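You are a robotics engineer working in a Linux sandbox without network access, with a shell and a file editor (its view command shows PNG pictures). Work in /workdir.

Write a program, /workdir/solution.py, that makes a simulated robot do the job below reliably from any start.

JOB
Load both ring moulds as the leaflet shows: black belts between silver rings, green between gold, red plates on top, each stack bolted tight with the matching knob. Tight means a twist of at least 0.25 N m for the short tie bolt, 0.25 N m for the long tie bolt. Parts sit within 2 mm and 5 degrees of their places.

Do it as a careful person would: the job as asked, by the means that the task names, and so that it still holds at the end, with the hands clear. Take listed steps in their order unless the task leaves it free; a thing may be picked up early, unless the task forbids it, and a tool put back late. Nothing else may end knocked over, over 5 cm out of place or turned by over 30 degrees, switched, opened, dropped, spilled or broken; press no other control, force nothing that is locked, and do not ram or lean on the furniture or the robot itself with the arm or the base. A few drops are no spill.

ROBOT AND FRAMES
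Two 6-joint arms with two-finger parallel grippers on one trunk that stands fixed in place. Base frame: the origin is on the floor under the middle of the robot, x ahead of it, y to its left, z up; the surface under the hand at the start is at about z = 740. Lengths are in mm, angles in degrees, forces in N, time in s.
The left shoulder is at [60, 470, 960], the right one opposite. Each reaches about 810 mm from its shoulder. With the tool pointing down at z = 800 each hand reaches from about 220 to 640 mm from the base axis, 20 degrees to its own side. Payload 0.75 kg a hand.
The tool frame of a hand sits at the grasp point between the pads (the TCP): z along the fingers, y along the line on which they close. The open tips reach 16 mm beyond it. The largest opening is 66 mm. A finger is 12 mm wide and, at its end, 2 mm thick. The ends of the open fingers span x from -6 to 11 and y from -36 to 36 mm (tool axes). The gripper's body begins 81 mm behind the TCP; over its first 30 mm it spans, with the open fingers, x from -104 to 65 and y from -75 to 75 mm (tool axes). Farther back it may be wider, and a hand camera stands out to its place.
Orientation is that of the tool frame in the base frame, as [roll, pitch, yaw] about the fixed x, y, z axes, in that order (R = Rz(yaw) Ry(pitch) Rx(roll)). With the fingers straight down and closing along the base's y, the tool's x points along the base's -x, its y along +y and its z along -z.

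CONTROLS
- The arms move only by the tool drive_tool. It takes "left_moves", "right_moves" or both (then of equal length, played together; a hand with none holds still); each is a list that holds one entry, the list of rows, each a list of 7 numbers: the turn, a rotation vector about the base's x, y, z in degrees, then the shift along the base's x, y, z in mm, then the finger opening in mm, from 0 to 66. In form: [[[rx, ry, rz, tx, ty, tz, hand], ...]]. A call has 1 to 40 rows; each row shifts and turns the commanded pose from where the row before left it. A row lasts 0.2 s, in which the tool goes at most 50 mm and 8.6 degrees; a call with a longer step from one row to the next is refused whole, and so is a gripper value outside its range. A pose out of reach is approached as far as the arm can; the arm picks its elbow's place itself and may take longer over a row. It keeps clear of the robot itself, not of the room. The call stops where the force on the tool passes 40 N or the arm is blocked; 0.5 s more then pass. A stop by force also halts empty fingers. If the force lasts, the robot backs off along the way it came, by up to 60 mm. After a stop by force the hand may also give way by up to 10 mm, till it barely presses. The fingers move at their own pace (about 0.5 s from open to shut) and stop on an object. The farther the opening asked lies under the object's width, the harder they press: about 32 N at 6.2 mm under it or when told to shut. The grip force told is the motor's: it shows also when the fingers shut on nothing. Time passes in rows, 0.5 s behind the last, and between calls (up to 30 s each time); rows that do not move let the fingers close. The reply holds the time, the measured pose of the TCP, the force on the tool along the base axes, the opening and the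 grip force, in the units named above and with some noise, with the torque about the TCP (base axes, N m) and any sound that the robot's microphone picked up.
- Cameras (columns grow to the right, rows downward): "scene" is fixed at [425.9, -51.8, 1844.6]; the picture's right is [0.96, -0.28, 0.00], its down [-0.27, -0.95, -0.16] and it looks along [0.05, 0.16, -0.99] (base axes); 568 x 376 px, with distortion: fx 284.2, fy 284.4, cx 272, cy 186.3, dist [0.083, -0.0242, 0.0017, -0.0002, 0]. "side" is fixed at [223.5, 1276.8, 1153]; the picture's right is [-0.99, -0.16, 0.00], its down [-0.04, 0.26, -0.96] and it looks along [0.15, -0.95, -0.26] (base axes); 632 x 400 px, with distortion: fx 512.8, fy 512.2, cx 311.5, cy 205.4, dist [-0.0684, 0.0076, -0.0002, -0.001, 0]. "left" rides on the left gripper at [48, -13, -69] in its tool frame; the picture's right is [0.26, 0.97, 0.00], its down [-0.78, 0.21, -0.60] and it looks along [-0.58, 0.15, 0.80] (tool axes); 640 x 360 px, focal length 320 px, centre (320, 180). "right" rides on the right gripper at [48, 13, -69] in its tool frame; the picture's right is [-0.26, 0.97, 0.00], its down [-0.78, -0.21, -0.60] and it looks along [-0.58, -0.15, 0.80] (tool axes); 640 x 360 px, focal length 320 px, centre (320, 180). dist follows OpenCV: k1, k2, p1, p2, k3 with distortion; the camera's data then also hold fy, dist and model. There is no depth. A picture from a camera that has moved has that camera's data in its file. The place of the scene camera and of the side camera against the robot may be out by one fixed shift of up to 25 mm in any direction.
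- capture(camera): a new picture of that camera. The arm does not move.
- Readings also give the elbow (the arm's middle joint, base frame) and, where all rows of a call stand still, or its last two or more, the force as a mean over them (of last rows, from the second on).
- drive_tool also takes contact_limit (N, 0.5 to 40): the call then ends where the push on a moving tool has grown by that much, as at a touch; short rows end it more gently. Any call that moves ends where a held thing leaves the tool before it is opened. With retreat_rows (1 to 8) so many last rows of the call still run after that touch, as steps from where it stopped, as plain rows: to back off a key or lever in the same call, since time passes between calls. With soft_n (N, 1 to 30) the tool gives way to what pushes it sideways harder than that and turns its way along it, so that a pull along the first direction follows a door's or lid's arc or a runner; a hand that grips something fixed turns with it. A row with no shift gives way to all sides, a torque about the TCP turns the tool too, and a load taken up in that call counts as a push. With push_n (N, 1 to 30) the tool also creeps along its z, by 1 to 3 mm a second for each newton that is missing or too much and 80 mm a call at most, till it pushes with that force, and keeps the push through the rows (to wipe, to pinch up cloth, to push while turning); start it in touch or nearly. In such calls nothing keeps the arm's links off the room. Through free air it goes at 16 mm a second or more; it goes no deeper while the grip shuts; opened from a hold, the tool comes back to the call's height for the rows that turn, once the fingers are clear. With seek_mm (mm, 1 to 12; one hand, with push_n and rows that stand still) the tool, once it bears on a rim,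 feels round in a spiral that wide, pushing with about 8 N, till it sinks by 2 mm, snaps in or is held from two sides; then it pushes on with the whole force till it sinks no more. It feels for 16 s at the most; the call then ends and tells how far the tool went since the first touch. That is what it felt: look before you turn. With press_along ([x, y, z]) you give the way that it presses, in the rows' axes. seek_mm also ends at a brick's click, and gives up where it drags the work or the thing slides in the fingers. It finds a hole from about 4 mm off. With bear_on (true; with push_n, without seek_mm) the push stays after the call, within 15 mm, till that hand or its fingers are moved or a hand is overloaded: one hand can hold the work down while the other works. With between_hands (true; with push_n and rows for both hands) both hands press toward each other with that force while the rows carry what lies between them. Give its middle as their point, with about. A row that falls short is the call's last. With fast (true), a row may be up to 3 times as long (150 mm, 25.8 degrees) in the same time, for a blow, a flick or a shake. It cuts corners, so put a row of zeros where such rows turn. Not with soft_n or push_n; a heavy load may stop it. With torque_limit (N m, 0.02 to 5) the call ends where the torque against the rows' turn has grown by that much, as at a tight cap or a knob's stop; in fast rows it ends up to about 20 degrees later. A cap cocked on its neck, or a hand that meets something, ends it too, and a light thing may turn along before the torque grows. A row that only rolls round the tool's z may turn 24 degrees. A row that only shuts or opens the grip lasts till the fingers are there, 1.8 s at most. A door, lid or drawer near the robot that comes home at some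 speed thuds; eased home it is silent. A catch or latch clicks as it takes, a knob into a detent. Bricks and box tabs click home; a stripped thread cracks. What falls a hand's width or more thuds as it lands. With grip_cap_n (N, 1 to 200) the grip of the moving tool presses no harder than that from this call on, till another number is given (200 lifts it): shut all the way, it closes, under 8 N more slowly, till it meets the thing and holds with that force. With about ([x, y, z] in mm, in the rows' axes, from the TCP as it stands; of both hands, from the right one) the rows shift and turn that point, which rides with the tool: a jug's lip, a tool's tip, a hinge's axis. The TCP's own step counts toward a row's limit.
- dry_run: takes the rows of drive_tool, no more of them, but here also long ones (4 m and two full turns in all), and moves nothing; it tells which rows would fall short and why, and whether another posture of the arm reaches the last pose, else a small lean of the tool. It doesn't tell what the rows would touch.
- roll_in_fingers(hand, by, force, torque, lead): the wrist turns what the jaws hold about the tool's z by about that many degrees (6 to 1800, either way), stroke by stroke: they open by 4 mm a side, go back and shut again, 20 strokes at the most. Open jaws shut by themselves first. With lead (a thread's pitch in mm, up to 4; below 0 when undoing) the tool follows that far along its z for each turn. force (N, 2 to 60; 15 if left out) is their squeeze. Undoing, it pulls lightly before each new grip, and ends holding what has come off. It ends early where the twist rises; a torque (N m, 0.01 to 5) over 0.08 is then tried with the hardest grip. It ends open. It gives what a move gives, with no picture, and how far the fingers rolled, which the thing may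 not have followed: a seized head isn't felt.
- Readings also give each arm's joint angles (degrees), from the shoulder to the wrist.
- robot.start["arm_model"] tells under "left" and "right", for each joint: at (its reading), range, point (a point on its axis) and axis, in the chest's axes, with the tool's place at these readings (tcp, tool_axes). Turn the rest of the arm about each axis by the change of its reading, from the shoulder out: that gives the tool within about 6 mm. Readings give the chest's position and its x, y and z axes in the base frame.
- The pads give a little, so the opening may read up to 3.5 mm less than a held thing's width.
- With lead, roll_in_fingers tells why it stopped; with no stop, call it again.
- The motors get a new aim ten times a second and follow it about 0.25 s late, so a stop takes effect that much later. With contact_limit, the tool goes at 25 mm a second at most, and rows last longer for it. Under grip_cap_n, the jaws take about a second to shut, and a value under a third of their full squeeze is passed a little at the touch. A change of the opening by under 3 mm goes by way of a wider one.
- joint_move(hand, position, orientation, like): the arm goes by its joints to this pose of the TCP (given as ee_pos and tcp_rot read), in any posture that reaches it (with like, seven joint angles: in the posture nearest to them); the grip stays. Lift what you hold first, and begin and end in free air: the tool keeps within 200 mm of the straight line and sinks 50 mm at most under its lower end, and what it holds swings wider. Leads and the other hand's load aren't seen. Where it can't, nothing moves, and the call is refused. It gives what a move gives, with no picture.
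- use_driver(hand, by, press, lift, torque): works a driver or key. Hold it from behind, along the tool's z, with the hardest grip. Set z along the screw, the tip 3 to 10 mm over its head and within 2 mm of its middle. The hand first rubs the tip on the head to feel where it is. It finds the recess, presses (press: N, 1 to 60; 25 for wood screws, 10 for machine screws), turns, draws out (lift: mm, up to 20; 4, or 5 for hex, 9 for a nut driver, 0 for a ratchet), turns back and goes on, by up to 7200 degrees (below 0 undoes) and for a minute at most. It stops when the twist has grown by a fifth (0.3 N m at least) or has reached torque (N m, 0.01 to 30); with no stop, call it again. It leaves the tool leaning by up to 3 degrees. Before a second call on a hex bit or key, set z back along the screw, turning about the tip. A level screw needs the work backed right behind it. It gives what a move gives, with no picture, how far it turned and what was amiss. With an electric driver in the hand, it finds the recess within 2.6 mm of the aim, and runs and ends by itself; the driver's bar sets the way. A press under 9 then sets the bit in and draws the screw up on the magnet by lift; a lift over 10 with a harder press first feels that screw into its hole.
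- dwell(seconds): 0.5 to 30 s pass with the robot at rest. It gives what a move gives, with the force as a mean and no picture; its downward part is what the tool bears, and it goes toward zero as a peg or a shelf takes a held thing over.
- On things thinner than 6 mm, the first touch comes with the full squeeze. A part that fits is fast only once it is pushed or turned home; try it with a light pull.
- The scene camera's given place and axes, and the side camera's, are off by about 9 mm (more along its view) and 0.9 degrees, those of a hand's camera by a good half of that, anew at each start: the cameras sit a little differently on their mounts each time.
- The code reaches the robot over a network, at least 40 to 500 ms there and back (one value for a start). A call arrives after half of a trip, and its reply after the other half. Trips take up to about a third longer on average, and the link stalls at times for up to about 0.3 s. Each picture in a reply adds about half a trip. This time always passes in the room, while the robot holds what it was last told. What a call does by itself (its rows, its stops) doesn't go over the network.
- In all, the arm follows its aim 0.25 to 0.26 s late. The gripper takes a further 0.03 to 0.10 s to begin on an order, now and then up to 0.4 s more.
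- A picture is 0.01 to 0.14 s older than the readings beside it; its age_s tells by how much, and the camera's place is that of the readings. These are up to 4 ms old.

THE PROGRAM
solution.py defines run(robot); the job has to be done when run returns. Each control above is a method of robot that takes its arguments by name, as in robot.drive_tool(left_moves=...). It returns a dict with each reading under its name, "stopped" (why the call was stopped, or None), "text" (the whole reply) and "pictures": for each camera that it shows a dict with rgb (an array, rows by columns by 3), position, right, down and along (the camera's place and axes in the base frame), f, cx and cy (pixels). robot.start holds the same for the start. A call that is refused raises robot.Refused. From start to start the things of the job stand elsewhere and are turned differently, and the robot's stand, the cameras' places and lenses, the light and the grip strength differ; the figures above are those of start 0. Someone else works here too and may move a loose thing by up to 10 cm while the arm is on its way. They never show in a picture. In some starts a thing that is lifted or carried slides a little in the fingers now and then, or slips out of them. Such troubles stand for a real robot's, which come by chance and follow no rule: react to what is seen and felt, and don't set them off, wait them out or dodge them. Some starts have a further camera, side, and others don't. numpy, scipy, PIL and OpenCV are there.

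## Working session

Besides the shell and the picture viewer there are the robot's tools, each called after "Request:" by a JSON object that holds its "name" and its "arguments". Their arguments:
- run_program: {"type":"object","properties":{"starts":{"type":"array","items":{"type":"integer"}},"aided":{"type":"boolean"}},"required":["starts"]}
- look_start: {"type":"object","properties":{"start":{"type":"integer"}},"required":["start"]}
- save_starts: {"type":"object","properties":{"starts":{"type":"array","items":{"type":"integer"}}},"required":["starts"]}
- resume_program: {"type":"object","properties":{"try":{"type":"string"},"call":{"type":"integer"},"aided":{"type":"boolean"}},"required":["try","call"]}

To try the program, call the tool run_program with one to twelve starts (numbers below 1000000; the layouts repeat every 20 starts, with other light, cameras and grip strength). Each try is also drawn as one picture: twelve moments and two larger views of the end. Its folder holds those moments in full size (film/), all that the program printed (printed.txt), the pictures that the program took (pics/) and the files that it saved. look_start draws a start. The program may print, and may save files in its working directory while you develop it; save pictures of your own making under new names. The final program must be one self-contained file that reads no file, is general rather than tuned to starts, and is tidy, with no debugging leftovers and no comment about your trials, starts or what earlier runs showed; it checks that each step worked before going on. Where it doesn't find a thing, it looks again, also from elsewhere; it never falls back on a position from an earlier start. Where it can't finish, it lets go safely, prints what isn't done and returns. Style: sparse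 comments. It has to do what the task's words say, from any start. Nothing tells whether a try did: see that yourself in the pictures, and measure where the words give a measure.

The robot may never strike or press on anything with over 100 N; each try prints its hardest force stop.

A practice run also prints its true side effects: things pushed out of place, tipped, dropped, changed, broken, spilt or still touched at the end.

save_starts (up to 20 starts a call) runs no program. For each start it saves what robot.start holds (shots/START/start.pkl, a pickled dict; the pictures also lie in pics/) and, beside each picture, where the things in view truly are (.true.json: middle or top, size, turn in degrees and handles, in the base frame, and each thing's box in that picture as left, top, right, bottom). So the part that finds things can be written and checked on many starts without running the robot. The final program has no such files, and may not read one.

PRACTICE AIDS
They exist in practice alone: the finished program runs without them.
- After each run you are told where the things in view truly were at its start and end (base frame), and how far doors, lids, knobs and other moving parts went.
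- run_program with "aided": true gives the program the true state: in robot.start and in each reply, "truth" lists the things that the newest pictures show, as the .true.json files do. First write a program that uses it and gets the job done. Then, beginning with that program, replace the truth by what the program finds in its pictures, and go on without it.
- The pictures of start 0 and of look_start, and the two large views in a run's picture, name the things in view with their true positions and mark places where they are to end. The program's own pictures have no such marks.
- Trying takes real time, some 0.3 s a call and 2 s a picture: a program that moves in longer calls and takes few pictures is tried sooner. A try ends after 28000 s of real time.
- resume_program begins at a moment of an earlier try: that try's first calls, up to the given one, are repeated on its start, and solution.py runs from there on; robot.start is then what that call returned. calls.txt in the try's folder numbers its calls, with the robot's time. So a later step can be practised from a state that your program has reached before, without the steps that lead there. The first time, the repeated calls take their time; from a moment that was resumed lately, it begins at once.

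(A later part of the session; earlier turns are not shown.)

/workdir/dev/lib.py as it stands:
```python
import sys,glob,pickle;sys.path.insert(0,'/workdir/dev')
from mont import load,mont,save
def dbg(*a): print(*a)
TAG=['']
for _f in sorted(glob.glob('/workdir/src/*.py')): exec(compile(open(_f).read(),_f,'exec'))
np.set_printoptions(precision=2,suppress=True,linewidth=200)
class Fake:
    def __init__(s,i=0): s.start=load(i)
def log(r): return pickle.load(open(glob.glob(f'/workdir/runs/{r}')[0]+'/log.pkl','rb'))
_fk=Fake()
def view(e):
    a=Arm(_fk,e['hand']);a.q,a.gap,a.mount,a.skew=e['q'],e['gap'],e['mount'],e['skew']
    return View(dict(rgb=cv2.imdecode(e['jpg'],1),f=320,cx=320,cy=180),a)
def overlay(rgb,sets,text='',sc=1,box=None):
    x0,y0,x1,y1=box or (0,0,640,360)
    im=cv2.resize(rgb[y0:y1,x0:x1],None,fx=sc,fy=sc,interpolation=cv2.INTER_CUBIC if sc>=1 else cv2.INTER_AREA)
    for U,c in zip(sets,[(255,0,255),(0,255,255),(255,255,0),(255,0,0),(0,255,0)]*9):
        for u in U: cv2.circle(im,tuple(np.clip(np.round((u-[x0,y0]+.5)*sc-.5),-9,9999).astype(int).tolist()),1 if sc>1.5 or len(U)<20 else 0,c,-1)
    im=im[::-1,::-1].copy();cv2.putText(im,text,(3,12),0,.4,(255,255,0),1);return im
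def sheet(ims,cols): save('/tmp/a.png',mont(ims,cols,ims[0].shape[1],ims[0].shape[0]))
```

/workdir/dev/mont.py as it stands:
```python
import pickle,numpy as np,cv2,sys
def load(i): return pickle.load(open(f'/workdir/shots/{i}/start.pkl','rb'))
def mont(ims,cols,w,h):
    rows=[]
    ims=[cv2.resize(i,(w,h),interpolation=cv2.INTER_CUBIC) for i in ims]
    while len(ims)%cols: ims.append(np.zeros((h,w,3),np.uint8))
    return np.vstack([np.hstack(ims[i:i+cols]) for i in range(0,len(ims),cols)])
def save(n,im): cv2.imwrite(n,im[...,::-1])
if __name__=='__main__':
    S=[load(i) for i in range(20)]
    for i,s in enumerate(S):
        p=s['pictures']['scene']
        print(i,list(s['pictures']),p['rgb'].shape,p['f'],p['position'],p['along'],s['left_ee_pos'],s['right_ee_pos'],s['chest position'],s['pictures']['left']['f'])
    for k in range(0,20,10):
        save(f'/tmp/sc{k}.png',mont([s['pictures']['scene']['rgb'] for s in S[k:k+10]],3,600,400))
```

```bash
cd /workdir; grep -v '^ *v' runs/015_start0/dbg.txt | grep -B1 -A9 '^\[\[' ; grep -B1 -A10 '^\[\[' runs/015_start9/dbg.txt; cd dev; python3 - <<'EOF'
from lib import *
ims=[]
for r in('015_start0','015_start9'):
    V=log(r)['views'];E=[(i,e) for i,e in enumerate(V) if e['tag']=='bolt']
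    ims+=[overlay(cv2.imdecode(e['jpg'],1),[],str(i),1.5,(200,0,440,240)) for i,e in E]
sheet(ims,5)
EOF
```

```text
Traceback (most recent call last):
  File "<stdin>", line 6, in <module>
  File "/workdir/dev/lib.py", line 20, in sheet
    def sheet(ims,cols): save('/tmp/a.png',mont(ims,cols,ims[0].shape[1],ims[0].shape[0]))
                                                         ~~~^^^
IndexError: list index out of range
```

View /tmp/a.png

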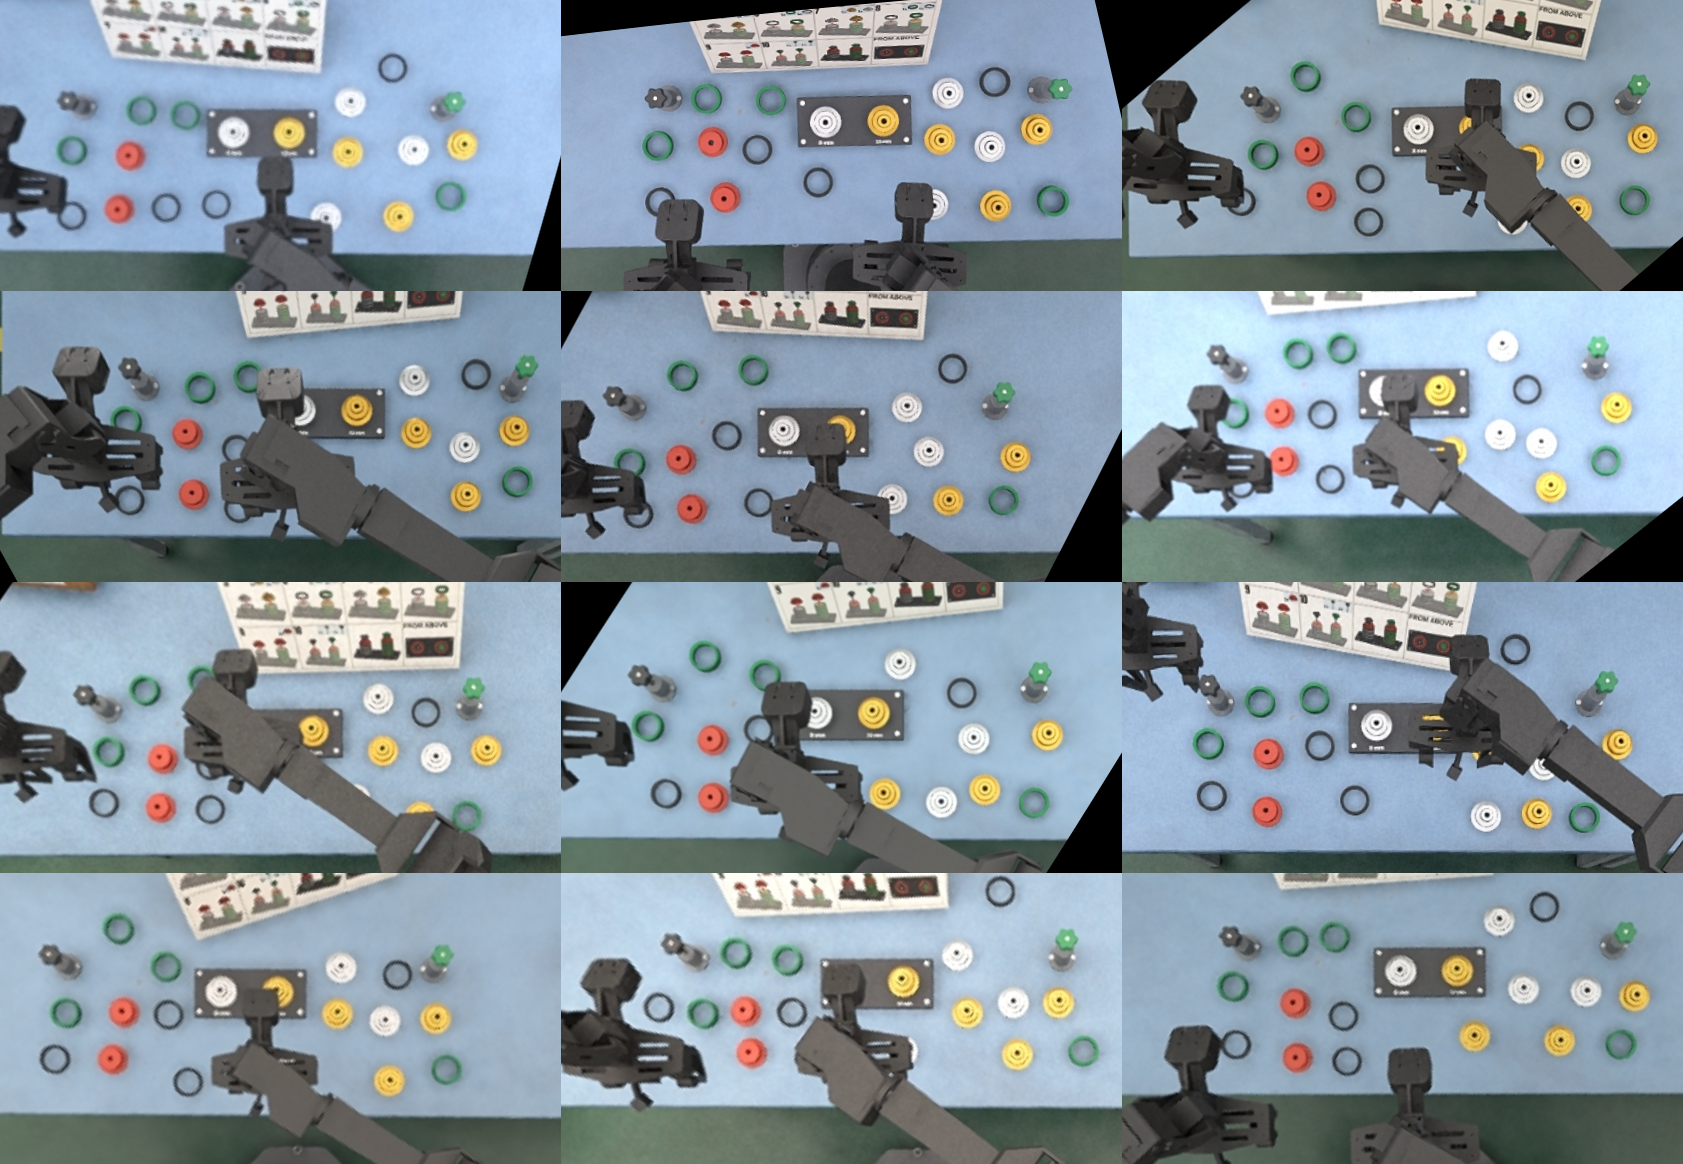

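```bash
cd /workdir && ls -la . src dev runs && wc -l src/*.py
```

```text
.:
total 80
drwxr-xr-x  8 agent agent  4096 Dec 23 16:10 .
drwxr-xr-x 22 root  root   4096 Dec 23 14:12 ..
drwxr-xr-x  2 agent agent  4096 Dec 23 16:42 dev
drwxr-xr-x  2 agent agent  4096 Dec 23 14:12 pics
drwxr-xr-x 22 agent agent  4096 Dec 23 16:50 runs
drwxr-xr-x 22 agent agent  4096 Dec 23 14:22 shots
-rw-r--r--  1 agent agent 44262 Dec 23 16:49 solution.py
drwxr-xr-x  2 agent agent  4096 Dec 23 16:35 src
drwxr-xr-x  3 agent agent  4096 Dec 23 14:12 start0

dev:
total 55752
drwxr-xr-x 2 agent agent     4096 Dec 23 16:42 .
drwxr-xr-x 8 agent agent     4096 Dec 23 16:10 ..
-rw-r--r-- 1 agent agent     1339 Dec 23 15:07 an1.py
-rw-r--r-- 1 agent agent      330 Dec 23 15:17 an2.py
-rw-r--r-- 1 agent agent     1352 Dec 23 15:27 back.py
-rw-r--r-- 1 agent agent      118 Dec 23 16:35 build.sh
-rw-r--r-- 1 agent agent 56977777 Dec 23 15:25 cal1.pkl
-rw-r--r-- 1 agent agent     2446 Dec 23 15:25 cal1.py
-rw-r--r-- 1 agent agent      549 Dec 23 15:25 cal2.py
-rw-r--r-- 1 agent agent     2711 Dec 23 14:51 exp_base.py
-rw-r--r-- 1 agent agent     2963 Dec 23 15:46 exp_servo.py
-rw-r--r-- 1 agent agent     3941 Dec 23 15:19 fing.pkl
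-rw-r--r-- 1 agent agent     3667 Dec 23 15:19 fing.py
-rw-r--r-- 1 agent agent     2106 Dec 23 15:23 geo0.py
-rw-r--r-- 1 agent agent     1551 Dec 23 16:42 hook.py
-rw-r--r-- 1 agent agent     1200 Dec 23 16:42 lib.py
-rwxr-xr-x 1 agent agent      602 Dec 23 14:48 m.py
-rw-r--r-- 1 agent agent      387 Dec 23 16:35 mock.py
-rw-r--r-- 1 agent agent      824 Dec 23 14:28 mont.py
-rw-r--r-- 1 agent agent     1251 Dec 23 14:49 moulds.py
-rw-r--r-- 1 agent agent      171 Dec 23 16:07 pics.py
-rw-r--r-- 1 agent agent     3497 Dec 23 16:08 prof.py
-rw-r--r-- 1 agent agent      486 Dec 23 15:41 show.py
-rw-r--r-- 1 agent agent     1285 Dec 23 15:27 stiff.py
-rw-r--r-- 1 agent agent      681 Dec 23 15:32 tri.py
-rw-r--r-- 1 agent agent      507 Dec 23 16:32 v.py
-rw-r--r-- 1 agent agent     2130 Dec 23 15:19 v0.py
-rw-r--r-- 1 agent agent     2848 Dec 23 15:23 v1.py

runs:
total 88
drwxr-xr-x 22 agent agent 4096 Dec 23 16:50 .
drwxr-xr-x  8 agent agent 4096 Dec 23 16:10 ..
drwxr-xr-x  4 agent agent 4096 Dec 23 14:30 002_start0
drwxr-xr-x  4 agent agent 4096 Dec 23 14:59 003_start0
drwxr-xr-x  4 agent agent 4096 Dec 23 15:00 003_start4
drwxr-xr-x  4 agent agent 4096 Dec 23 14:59 003_start9
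drwxr-xr-x  4 agent agent 4096 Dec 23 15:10 004_start9
drwxr-xr-x  4 agent agent 4096 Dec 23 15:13 005_start9
drwxr-xr-x  4 agent agent 4096 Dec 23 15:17 006_start9
drwxr-xr-x  4 agent agent 4096 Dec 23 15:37 007_start0
drwxr-xr-x  4 agent agent 4096 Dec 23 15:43 008_start0
drwxr-xr-x  4 agent agent 4096 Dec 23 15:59 009_start0
drwxr-xr-x  4 agent agent 4096 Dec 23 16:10 010_start0
drwxr-xr-x  4 agent agent 4096 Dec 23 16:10 010_start9
drwxr-xr-x  4 agent agent 4096 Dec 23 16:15 011_start0
drwxr-xr-x  4 agent agent 4096 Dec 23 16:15 011_start9
drwxr-xr-x  4 agent agent 4096 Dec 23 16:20 012_start9
drwxr-xr-x  4 agent agent 4096 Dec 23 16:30 013_start4
drwxr-xr-x  4 agent agent 4096 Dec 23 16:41 014_start0
drwxr-xr-x  4 agent agent 4096 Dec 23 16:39 014_start9
drwxr-xr-x  4 agent agent 4096 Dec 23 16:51 015_start0
drwxr-xr-x  4 agent agent 4096 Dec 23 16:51 015_start9

src:
total 56
drwxr-xr-x 2 agent agent  4096 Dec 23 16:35 .
drwxr-xr-x 8 agent agent  4096 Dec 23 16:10 ..
-rw-r--r-- 1 agent agent  4079 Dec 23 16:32 a_geom.py
-rw-r--r-- 1 agent agent 11534 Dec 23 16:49 b_vision.py
-rw-r--r-- 1 agent agent 10263 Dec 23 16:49 c_arm.py
-rw-r--r-- 1 agent agent 16463 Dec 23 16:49 d_job.py
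  128 src/a_geom.py
  207 src/b_vision.py
  218 src/c_arm.py
  356 src/d_job.py
  909 total
```

```bash
cd /workdir && cat src/a_geom.py src/b_vision.py
```

```text
"""Load two ring moulds with belts, rings and closing plates, and bolt them tight."""
from dataclasses import dataclass

import cv2
import numpy as np
from numpy.linalg import inv, norm
from scipy.optimize import least_squares
from scipy.spatial.transform import Rotation

TABLE = 740.0
UP = np.array([0.0, 0.0, 1.0])


class Trouble(Exception):
    """A step did not work."""


# ---------------------------------------------------------------- geometry

def frame(shift=(0, 0, 0), turn=(0, 0, 0)):
    pose = np.eye(4)
    pose[:3, :3] = cv2.Rodrigues(np.radians(np.asarray(turn, float)))[0]
    pose[:3, 3] = shift
    return pose


def turn_between(start, end):
    return Rotation.from_matrix(end[:3, :3] @ start[:3, :3].T).as_rotvec(degrees=True)


def carry(pose, points):
    return np.asarray(points, float) @ pose[:3, :3].T + pose[:3, 3]


def unit(v):
    return v / np.maximum(norm(v, axis=-1, keepdims=True), 1e-9)


def lean(pose, axis=UP):
    return np.degrees(np.arccos(np.clip(pose[:3, 2] @ axis, -1, 1)))


def bearing(v):
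    return np.degrees(np.arctan2(v[1], v[0]))


def wrap(angle, period=360):
    return (angle + period / 2) % period - period / 2


def ramp(x, zero, one):
    return np.clip((x - zero) / (one - zero), 0, 1)


def lattice(spans, step):
    axes = [np.arange(-(s // step), s // step + 1) * step for s in spans]
    return np.stack(np.meshgrid(*axes, indexing="ij"), -1)


# ---------------------------------------------------------------- the parts

def screened(profile, points, eye):
    """Which points a turned body with this (radius, height) profile hides from the eye."""
    ray = unit(eye - points)
    points = points + 0.4 * ray
    rr, pr, pp = [(a[:, :2] * b[:, :2]).sum(1) for a, b in ((ray, ray), (points, ray), (points, points))]
    hidden = np.zeros(len(points), bool)
    for (r0, z0), (r1, z1) in zip(profile, profile[1:] + profile[:1]):
        if z0 == z1:
            t = (z0 - points[:, 2]) / (ray[:, 2] + 1e-9)
            r = np.sqrt(np.abs(rr * t * t + 2 * pr * t + pp))
            hidden |= (t > 0) & ((r - r0) * (r - r1) < 0)
            continue
        slope = (r1 - r0) / (z1 - z0)
        e, f = r0 + slope * (points[:, 2] - z0), slope * ray[:, 2]
        a, b, c = rr - f * f + 1e-9, pr - e * f, pp - e * e
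        for sign in (1, -1):
            t = (sign * np.sqrt(np.abs(b * b - a * c)) - b) / a
            z = points[:, 2] + t * ray[:, 2]
            hidden |= (b * b > a * c) & (t > 0) & ((z - z0) * (z - z1) < 0)
    return hidden


@dataclass(eq=False)
class Kind:
    name: str
    colour: str
    profile: list
    grip_at: tuple
    width: float
    opening: float

    @property
    def height(self):
        return max(z for _, z in self.profile)

    @property
    def soft(self):
        return "belt" in self.name

    def edges(self, eye):
        """Points and tangents of the edges that show from the eye, in the part's frame."""
        rows = [(r, z, a) for r, z in self.profile
                for a in np.linspace(0, 2 * np.pi, int(24 + 1.5 * r), endpoint=False)]
        r, z, a = np.array(rows).T
        points = np.c_[r * np.cos(a), r * np.sin(a), z]
        shown = ~screened(self.profile, points, eye)
        return points[shown], np.c_[-np.sin(a), np.cos(a), 0 * a][shown]


def ring(colour, h):
    profile = [(22, 0), (29.5, 2.7), (29.5, 5.6), (21.9, 8.2), (21.9, h - 7.7), (20.8, h - 6.2), (13, h - 6.2),
               (13, h - 2.3), (11.5, h), (5.6, h), (4.5, h - 1.5), (4.5, 0)]
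    return Kind(colour + " ring", colour, profile, (0, 0, h - 6.2), 26, 38)


def belt(colour, h):
    return Kind(colour + " belt", colour, [(22.5, 2.2), (28.5, 0.5), (28.5, h - 0.5), (22.5, h - 2.1)],
                (0, 25.5, h - 5.5), 6, 16)


SILVER, GOLD = ring("silver", 19), ring("gold", 24)
BLACK, GREEN = belt("black", 8), belt("green", 13)
PLATE = Kind("red plate", "red", [(22, 0), (29.5, 2.6), (29.5, 5.3), (22, 8), (22, 16.7), (21, 18), (5.7, 18),
                                  (4.5, 16.7), (4.5, 0)], (0, 0, 10), 44, 56)
LOOSE = (SILVER, GOLD, BLACK, GREEN, PLATE)


# ---------------------------------------------------------------- vision

# Points of a finger in the tool frame; y counts outward from the pad.
FINGER_HULLS = (
    [(8.6, 0, 16.2), (8.6, 2.2, 16.2), (-1.6, 0, 16.2), (-1.6, 2.2, 16.2), (20, 26.5, -40), (20, 5.7, -40),
     (-21.6, 5.7, -40), (-21.6, 26, -40), (-36, 9.7, -80), (-30, 40, -70)],
    [(19, 5.7, -36), (19, 25, -36), (33, 7.5, -54), (33, 33, -54), (30, 8, -64), (30, 35, -64), (0, 8, -64),
     (0, 35, -64)])
FINGER_OUTLINE = (((14.6, 15.16, -14), (9.32, 3.85, 12), 20), ((7, 0.05, 16.2), (1, 0.05, 16.2), 8),
                  ((-3.41, 0.57, 10), (-15.79, 4.03, -24), 20))


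def on_finger(points, sign, opening):
    return (np.array(points, float) + [0, opening / 2, 0]) * [1, sign, 1]


def sample(image, pixels):
    maps = pixels.reshape(-1, pixels.shape[-2], 2).astype(np.float32)
    found = cv2.remap(image, maps[..., 0], maps[..., 1], cv2.INTER_LINEAR)
    return found.reshape(*pixels.shape[:-1], *image.shape[2:])


def camera_pose(picture):
    axes = Rotation.from_matrix(np.array([picture[k] for k in ("right", "down", "along")]).T)
    return frame(picture["position"], axes.as_rotvec(degrees=True))


class View:
    """One picture, of the scene camera or of the camera on an arm."""

    def __init__(self, picture, arm=None):
        self.rgb = np.asarray(picture["rgb"], np.uint8)
        self.focal, self.centre = picture["f"], np.array([picture["cx"], picture["cy"]]) - 0.5
        self.barrel = None if picture.get("dist") is None else picture["dist"][:2]
        self.image = cv2.GaussianBlur(self.rgb.astype(np.float32), (0, 0), 0.6 if arm else 0.3)
        self.gx, self.gy = cv2.Sobel(self.image, -1, 1, 0) / 8, cv2.Sobel(self.image, -1, 0, 1) / 8
        self.colours = None
        self.camera = arm.tool() @ arm.mount if arm else camera_pose(picture)
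        self.opening = arm.gap if arm else None
        hidden = np.zeros(self.rgb.shape[:2], np.uint8)
        hidden[[0, -1]] = hidden[:, [0, -1]] = 1
        for sign in (1, -1) if arm else ():
            for hull in FINGER_HULLS:
                corners = self.pixels(carry(inv(arm.mount), on_finger(hull, sign, arm.gap)))
                cv2.fillConvexPoly(hidden, cv2.convexHull(np.round(corners).astype(np.int32)), 1)
        self.free = 1 - cv2.dilate(hidden, np.ones((7, 7))).astype(np.float32)

    def pixels(self, local):
        flat = local[..., :2] / np.maximum(local[..., 2:], 1)
        if self.barrel is not None:
            r2 = np.minimum((flat ** 2).sum(-1, keepdims=True), 1.5)
            flat = flat * (1 + self.barrel[0] * r2 + self.barrel[1] * r2 ** 2)
        return flat * self.focal + self.centre

    def project(self, points):
        return self.pixels(carry(inv(self.camera), points))

    def trace(self, local, points, tangents):
        at = self.pixels(carry(local, points))
        return at, unit(self.pixels(carry(local, points + 0.1 * tangents)) - at)[:, ::-1] * [1, -1]

    def colour(self, name):
        """How well each pixel fits a colour, judged against the blue of the table."""
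        if self.colours is None:
            light = np.log(self.image + 10)
            red, green, blue = np.moveaxis(light, 2, 0)
            table = (blue - red > 0.15) & (blue - green > 0.04) & (green > 4.5)
            light = light - (np.median(light[table], 0) if table.sum() > 2000 else np.log([150, 180, 215]))
            warm, dull, bright = light[..., 0] - light[..., 1], light[..., 1] - light[..., 2], light.mean(2)
            c = {"gold": ramp(dull, 0.35, 0.55) * ramp(warm, 0, 0.15) * ramp(dull - warm, -0.1, 0.1),
                 "red": ramp(warm, 0.4, 0.6) * ramp(warm - dull, 0.1, 0.3),
                 "green": ramp(warm, -0.08, -0.2) * ramp(dull, 0.1, 0.22)}
            grey = (1 - c["gold"]) * (1 - c["red"]) * (1 - c["green"])
            c["black"] = grey * ramp(bright, -0.35, -0.6)
            c["pitch"] = grey * ramp(bright, -0.55, -0.95)
            c["silver"] = grey * ramp(warm + dull, 0.08, 0.18) * ramp(bright, -0.4, -0.15)
            c["table"] = grey * ramp(abs(warm + dull), 0.2, 0.1) * ramp(bright, -0.5, -0.3)
            self.colours = {k: v.astype(np.float32) for k, v in c.items()}
        return self.colours[name]

    def chart(self, centre, span):
        """A level grid round a point, and a function giving a colour's share in a ring round each node."""
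        grid = lattice((span + 50, span + 50, 0), 2)[:, :, 0] + centre
        at = self.project(grid)
        seen = sample(self.free, at)
        radius = norm(lattice((50, 50), 2), axis=-1)

        def share(colour, inner, outer, least=0.6):
            kernel = ((radius >= inner) & (radius <= outer)).astype(np.float32)
            kernel /= kernel.sum()
            found = cv2.filter2D(sample(self.colour(colour), at) * seen, -1, kernel)
            return (found / np.maximum(cv2.filter2D(seen, -1, kernel), least))[25:-25, 25:-25]
        return grid[25:-25, 25:-25], share

    def spot(self, kind, near, span, ground="table"):
        """Rough places of parts of a kind at the height of a point, the clearest first."""
        rise = UP * (kind.height / 2 if kind.soft else 7)
        grid, share = self.chart(near + rise, span)
        score = ramp(share(ground, 35, 41), 0.2, 0.5) * (1 - share(kind.colour, 33, 38))
        if kind.soft:
            score *= share(kind.colour, 23.5, 27.5, 0.75) * (1 - share(kind.colour, 0, 17))
        else:
            score *= share(kind.colour, 20, 28, 0.75) * ramp(share(kind.colour, 0, 18), 0.3, 0.6)
        return [p - rise for p in peaks(grid, score)]

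    def match(self, at, normals, reach):
        """Distance along each normal to the likeliest edge, and that edge's strength."""
        t = np.arange(-2.5 * reach - 1, 2.5 * reach + 1.01, 0.5)
        line = at[:, None] + t[:, None] * normals[:, None]
        gx, gy = sample(self.gx, line), sample(self.gy, line)
        nx, ny = normals[:, 0, None, None], normals[:, 1, None, None]
        across, along = norm(gx * nx + gy * ny, axis=2), norm(gx * ny - gy * nx, axis=2)
        mid = across[:, 2:-2]
        score = (np.sqrt(np.maximum(mid - 2 * along[:, 2:-2] - 2, 0)) * np.exp(-t[2:-2] ** 2 / 2 / reach ** 2)
                 * (mid >= across[:, 1:-3]) * (mid > across[:, 3:-1]) * (sample(self.free, line)[:, 2:-2] > 0.99))
        i, k = np.arange(len(at)), score.argmax(1)
        a, b, c = across[i, k], across[i, k + 2], across[i, k + 4]
        return t[k + 2] + np.clip(0.5 * (c - a) / np.maximum(2 * b - a - c, 1e-3), -0.5, 0.5), b * (score[i, k] > 0)

    def grain(self, blur):
        """Edge directions as doubled angles, so that clutter averages out."""
        strength = np.sqrt((self.gx ** 2 + self.gy ** 2).sum(2))
        weight = self.free / ((strength + 12) * strength + 1e-3)
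        doubled = np.dstack([(self.gx ** 2 - self.gy ** 2).sum(2), 2 * (self.gx * self.gy).sum(2)])
        return cv2.GaussianBlur(doubled * weight[..., None], (0, 0), blur)

    def outline(self, kind, pose, behind=()):
        eye = self.camera[:3, 3]
        points, tangents = kind.edges(carry(inv(pose), eye))
        shown = np.ones(len(points), bool)
        for other, place in behind:
            shown &= ~screened(other.profile, carry(inv(place) @ pose, points), carry(inv(place), eye))
        return points[shown], tangents[shown]

    def search(self, kind, pose, span, step, behind):
        local = inv(self.camera) @ pose
        points, tangents = [a[::2] for a in self.outline(kind, pose, behind)]
        nx, ny = self.trace(local, points, tangents)[1].T
        shifts = lattice(span, step).reshape(-1, 3)
        at = self.pixels(carry(local, points).astype(np.float32) + np.float32(shifts @ local[:3, :3].T)[:, None])
        grain = sample(self.grain(max(0.7, 0.55 * step * self.focal / max(local[2, 3], 50))), at)
        score = (grain[..., 0] @ (nx * nx - ny * ny) + grain[..., 1] @ (2 * nx * ny)) / len(points)
        return pose @ frame(shifts[score.argmax()])

    def refine(self, kind, pose, give, behind):
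        axis = pose[:3, 2]
        for reach in (3, 2, 2, 1.5, 1.5, 1, 1):
            local = inv(self.camera) @ pose
            points, tangents = self.outline(kind, pose, behind)
            at, normals = self.trace(local, points, tangents)
            off, strength = self.match(at, normals, reach)
            slopes = np.array([((self.pixels(carry(local @ frame(e[:3], e[3:]), points)) - at) * normals).sum(1)
                               for e in np.eye(6) * 1e-3]) * 1e3
            weighted = slopes * np.minimum(strength / 15, 1) / (1 + (off / (0.7 * reach)) ** 2) ** 2
            stiff = np.array([0.02, 0.02, 0.02, 4 / give ** 2, 4 / give ** 2, 0.05])
            back = np.r_[0, 0, 0, np.degrees(np.cross(UP, axis @ pose[:3, :3]))]
            change = np.linalg.solve(weighted @ slopes.T + np.diag(stiff), weighted @ off + stiff * back)
            pose = pose @ frame(change[:3], change[3:])
        seen = sample(self.free, at[None])[0]
        return pose, (np.minimum(strength / 6, 1) * (abs(off) < 0.8)).sum() / max(seen.sum(), len(seen) / 2)

    def fit(self, kind, guesses, span=(5, 5, 4), give=2.0, behind=()):
        """The pose in which a part's edges lie best on the picture's, and the share that does."""
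        step = 1.0 if max(span) <= 6 else 1.5
        fits = [self.refine(kind, self.search(kind, guess, span, step, behind), give, behind) for guess in guesses]
        return max(fits, key=lambda found: found[1])


def peaks(grid, score, least=0.4):
    found = []
    while score.max() > least:
        found.append(grid[np.unravel_index(score.argmax(), score.shape)])
        score = score * (norm(grid - found[-1], axis=-1) > 45)
    return found


def fit_mount(views, nominal):
    """Where the camera sits on the hand, from the outlines of the fingers."""
    lines = []
    for view in views:
        parts = [(np.linspace(*on_finger([a, b], sign, view.opening), n), sign)
                 for sign in (1, -1) for a, b, n in FINGER_OUTLINE]
        lines.append((view, np.vstack([p for p, _ in parts]),
                      np.vstack([-sign * unit(np.gradient(p, axis=0)) for p, sign in parts])))
    shifts = lattice((11, 11, 16), 1.0).reshape(-1, 3)
    score = 0
    for view, points, tangents in lines:
        light = cv2.GaussianBlur(np.clip(view.image.max(2), 30, 130), (0, 0), 1.5)
        outward = view.trace(inv(nominal), points, tangents)[1]
        at = view.pixels(np.float32(carry(inv(nominal), points) - shifts[:, None]))
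        score = score + (sample(light, at + 3 * outward) - sample(light, at - 3 * outward)).mean(1)
    x = np.r_[shifts[score.argmax()], 0, 0, 0]
    stiff = np.array([0.03, 0.03, 0.02, 1.5, 1.5, 1.5])
    for reach in (4, 3, 2, 2, 1.5, 1, 1):
        normal, pull = np.diag(stiff), -stiff * x
        local, *nudged = [inv(nominal @ frame(v[:3], v[3:])) for v in (x, *(x + np.eye(6) * 1e-3))]
        for view, points, tangents in lines:
            at, normals = view.trace(local, points, tangents)
            view.free = np.pad(np.ones_like(view.free)[3:-3, 3:-3], 3)
            off, strength = view.match(at, normals, reach)
            slopes = np.array([((view.pixels(carry(m, points)) - at) * normals).sum(1) for m in nudged]) * 1e3
            weighted = slopes * np.minimum(strength / 30, 1) / (1 + (off / (0.4 * reach)) ** 2) ** 2
            normal, pull = normal + weighted @ slopes.T, pull + weighted @ off
        x += np.linalg.solve(normal, pull)
    return nominal @ frame(x[:3], x[3:])
```

```bash
cd /workdir && cat src/c_arm.py
```

```text
# ---------------------------------------------------------------- the arms

LINKS = np.array([[0, 0, 0], [59.55, 0, 300], [0, 0, 300], [0, 0, 0], [0, 0, 0], [0, 0, 199.8]])
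UPPER_ARM, FOREARM, KINK = norm(LINKS[1]), norm(LINKS[2]), bearing(LINKS[1, [2, 0]])
AXES = np.eye(3)[[2, 1, 1, 2, 1, 2]]
STIFFNESS = np.array([43, 75, 110, 60, 45, 10.4])
FINGERTIP = (8.5, 0, 16.2)


def fingertips(tilt):
    """A level frame in the tool, at the lowest corners of fingers that lean outward by tilt."""
    return frame(FINGERTIP, (0, 180 + tilt, 0))


def polar(q):
    """Bearing, reach and height of the wrist from the shoulder, then forearm roll, tilt and spin."""
    upper, fore = np.radians([q[1] + KINK, q[1] + q[2]])
    return np.array([q[0], UPPER_ARM * np.sin(upper) + FOREARM * np.sin(fore),
                     UPPER_ARM * np.cos(upper) + FOREARM * np.cos(fore), q[3], 180 - q[1] - q[2] - q[4], q[5]])


def joints(u):
    """The inverse of polar; a wrist that is too far out is drawn in."""
    turn, r, z, roll, tilt, spin = u
    r = min(r, np.sqrt(603 ** 2 - z * z))
    bend = np.arccos(np.clip((r * r + z * z - UPPER_ARM ** 2 - FOREARM ** 2) / (2 * UPPER_ARM * FOREARM), -1, 1))
    upper = np.arctan2(r, z) - np.arctan2(FOREARM * np.sin(bend), UPPER_ARM + FOREARM * np.cos(bend))
    upper, bend = np.degrees([upper, bend])
    return np.array([turn, upper - KINK, bend + KINK, roll, 180 - tilt - upper - bend, spin])


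def line(start, goal, speed):
    """Joint angles on the way from one posture to another, at so many millimetres a row."""
    a, b = polar(start), polar(goal)
    count = int(max(norm((b - a)[:3] * [(a[1] + 120) / 57, 1, 1]) / speed, abs(b - a)[3:].max() / 7)) + 1
    return [joints(u) for u in np.linspace(a, b, count + 1)[1:]]


def raised(q, by):
    return joints(polar(q) + [0, 0, by, 0, 0, 0])


def hand_points(opening):
    """Points on the lower side of a hand and its camera, in the tool frame."""
    slices = ((16, 8, 2), (0, 12, 9), (-14, 15, 15), (-28, 18, 22), (-40, 22, 27), (-55, 33, 34),
              (-81, 35, 75 - opening / 2))
    points = [(x, y, z) for z, half, out in slices for x in (-half, 0, half)
              for y in np.linspace(-1, 1, 7) * (opening / 2 + out)]
    points += [(x, y, z) for x, z in ((40, -72), (56, -62), (66, -78), (66, -110), (40, -150)) for y in (-24, 0, 24)]
    return np.array(points)


class Arm:
    def __init__(self, robot, hand):
        self.robot, self.hand = robot, hand
        self.side = 1 if hand == "left" else -1
        self.shoulder = np.array([60.0, 470 * self.side, 960])
        self.parked = joints([25 * self.side, 300, 170, 0, 20, 0])
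        self.skew = np.eye(4)
        self.trim = np.zeros(6)
        self.opening = 66.0
        self.command = None
        self.read(robot.start)
        self.mount = inv(self.flange(self.q)) @ camera_pose(robot.start["pictures"][hand])

    def chain(self, q):
        poses = [frame(self.shoulder)]
        for angle, axis, link in zip(q, AXES, LINKS):
            poses.append(poses[-1] @ frame(turn=axis * angle))
            poses[-1][:3, 3] += poses[-1][:3, :3] @ link
        return np.array(poses)

    def flange(self, q):
        """The tool's pose as the robot reads it."""
        return self.chain(q)[-1]

    def tool(self, q=None):
        """The tool's pose as the camera has shown it to be."""
        return self.flange(self.q if q is None else q) @ self.skew

    def jacobian(self, q, point):
        poses = self.chain(q)[:-1]
        axes = np.einsum("nij,nj->ni", poses[:, :3, :3], AXES)
        return np.c_[np.radians(np.cross(axes, point - poses[:, :3, 3])), axes].T

    def outward(self, point):
        return unit((point - self.shoulder) * [1, 1, 0])

    def solve(self, point, grip, swing=None):
        """Joint angles that put the frame grip, which rides in the tool, upright on a point.

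        swing turns it about the upright, from the arm's own bearing; without it the forearm doesn't roll.
        """
        local = self.skew @ grip
        tilt = np.arctan2(-local[0, 2], -local[2, 2])
        along, _, below = (local[:3, 3] + LINKS[5]) @ frame(turn=(0, 180 + np.degrees(tilt), 0))[:3, :3]
        offset = point - self.shoulder
        q = joints([bearing(offset), norm(offset[:2]) - along, offset[2] - below, 0, np.degrees(tilt), 0])
        for _ in range(16):
            pose = self.tool(q) @ grip
            slopes = self.jacobian(q, pose[:3, 3])
            error = np.r_[point - pose[:3, 3], np.degrees(np.cross(pose[:3, 2], UP))]
            if swing is None:
                slopes[5], error[5] = np.eye(6)[3], -q[3]
            else:
                error[5] = wrap(bearing(offset) + swing - bearing(pose[:3, 0]))
            if norm(error) < 0.01:
                fits = -60 < q[1] < 70.5 and 24 < q[2] < 174 and -100 < q[4] < 120 and abs(q[[3, 5]]).max() < 120
                return q if fits and (swing is None or q[4] > 10) else None
            change = np.linalg.lstsq(slopes, error, rcond=None)[0]
            q = q + change * min(1, 20 / abs(change).max())
        return None

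    def reach(self, point, grip, swing=None):
        q = self.solve(point, grip, swing)
        if q is None:
            raise Trouble(f"the {self.hand} hand cannot reach {np.round(point).tolist()}")
        return q

    def read(self, reply):
        self.reply = reply
        self.gap = reply[self.hand + "_opening"]
        flip = -self.side
        q = np.array(reply[self.hand + "_joint angles"])[[0, 1, 3, 4, 5, 6]] * [flip, 1, 1, flip, 1, flip]
        turn = Rotation.from_euler("xyz", reply[self.hand + "_tcp_rot"], degrees=True).as_rotvec(degrees=True)
        told, pose = frame(reply[self.hand + "_ee_pos"], turn), self.flange(q)
        error = np.r_[(told - pose)[:3, 3], turn_between(pose, told), np.zeros(6)]
        slopes = np.vstack([self.jacobian(q, pose[:3, 3]), np.eye(6)])
        self.q = q + np.linalg.lstsq(slopes, error, rcond=None)[0]

    def look(self):
        return View(self.robot.capture(camera=self.hand)["pictures"][self.hand], self)

    def lever(self, q):
        return norm((self.flange(q)[:3, 3] - self.shoulder)[:2]) / 1000

    def rest(self, q):
        """The command under which the sagging joints stay at q."""
        return q - [0, 3.0 * self.lever(q) - 0.5, 0.43, 0, 0.16, 0] - self.trim

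    def friction(self, q):
        """By how much the command must lead each joint to move it."""
        return np.array([0.14, 1.55 * self.lever(q) - 0.05, 0.31, 0, 0.22, 0])

    def jump(self, q):
        """Go by the joints, which also makes the commanded pose known."""
        command = self.rest(q)
        pose = self.flange(command)
        flip = -self.side
        self.read(self.robot.joint_move(
            hand=self.hand, position=pose[:3, 3].tolist(),
            orientation=Rotation.from_matrix(pose[:3, :3]).as_euler("xyz", degrees=True).tolist(),
            like=np.insert(command * [flip, 1, 1, flip, 1, flip], 2, 0).tolist()))
        self.command = command

    def send(self, commands, openings=None, **options):
        """Play joint commands, one to a row unless the step is too long for that."""
        rows, pose = [], self.flange(self.command)
        for command, opening in zip(commands, openings or [self.opening] * len(commands)):
            end = self.flange(command)
            count = int(max(norm((end - pose)[:3, 3]) / 46, norm(turn_between(pose, end)) / 7.8)) + 1
            for q in np.linspace(self.command, command, count + 1)[1:]:
                end = self.flange(q)
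                rows.append([*turn_between(pose, end).tolist(), *(end - pose)[:3, 3].tolist(), float(opening)])
                pose = end
            self.command, self.opening = command, opening
        for i in range(0, len(rows), 40):
            self.read(self.robot.drive_tool(**{self.hand + "_moves": [rows[i:i + 40]]}, **options))
            if self.reply["stopped"]:
                self.command = self.q
                raise Stopped(self, self.reply["stopped"])

    def follow(self, path, slack=0.02, learn=True, hold=2):
        """Run through joint angles, leading each joint by its friction, and leave them at rest."""
        goal, commands, sense = path[-1], [], np.zeros(6)
        for last, q in zip([self.q, *path], path):
            sense = np.where(abs(q - last) > slack, np.sign(q - last), sense)
            commands.append(self.rest(q) + sense * self.friction(q))
        self.send(commands + commands[-1:] * hold + [self.rest(goal)])
        if learn:
            miss = np.clip(self.q - goal, -0.4, 0.4) * (sense * self.friction(goal) != 0)
            self.trim = np.clip(self.trim + 0.15 * miss, -0.8, 0.8)

    def settle(self, point, grip, swing=None, within=(1, 1, 1), tries=6, learn=True):
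        """Bring grip to a point, to within so much outward, sideways and upward. Gives the miss."""
        goal = self.reach(point, grip, swing)
        axes = frame(turn=UP * goal[0])[:3, :3]
        for attempt in range(tries + 1):
            miss = ((self.tool() @ grip)[:3, 3] - point) @ axes
            if attempt == tries or (abs(miss) <= within).all():
                return miss
            if abs(miss[2]) > within[2] or norm(miss) > 4:
                self.follow(line(self.q, goal, 10), [0.04, 0.05, 0.08, 1, 0.1, 1], learn)
                continue
            # Each call lands a little off at random, so joints that are right are left alone.
            slopes = axes.T @ self.jacobian(self.q, point)[:3]
            q = self.q.copy()
            for axis, joint in ((0, 4), (1, 0)):
                if abs(miss[axis]) > within[axis]:
                    q[joint] -= 0.8 * miss[axis] / slopes[axis, joint]
            if abs(q[4]) < 20:
                q[[3, 5]] = goal[[3, 5]]
            self.follow([q], learn=False, hold=1)

    def fingers(self, opening, **options):
        self.send([self.command], [opening], **options)

    def load(self, force, point):
        """The change of command that makes the tool press at a point with this force."""
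        return force @ self.jacobian(self.q, point)[:3] * np.degrees(1) ** 2 / 1000 / STIFFNESS


class Stopped(Trouble):
    def __init__(self, arm, why):
        super().__init__(why)
        self.arm = arm
```

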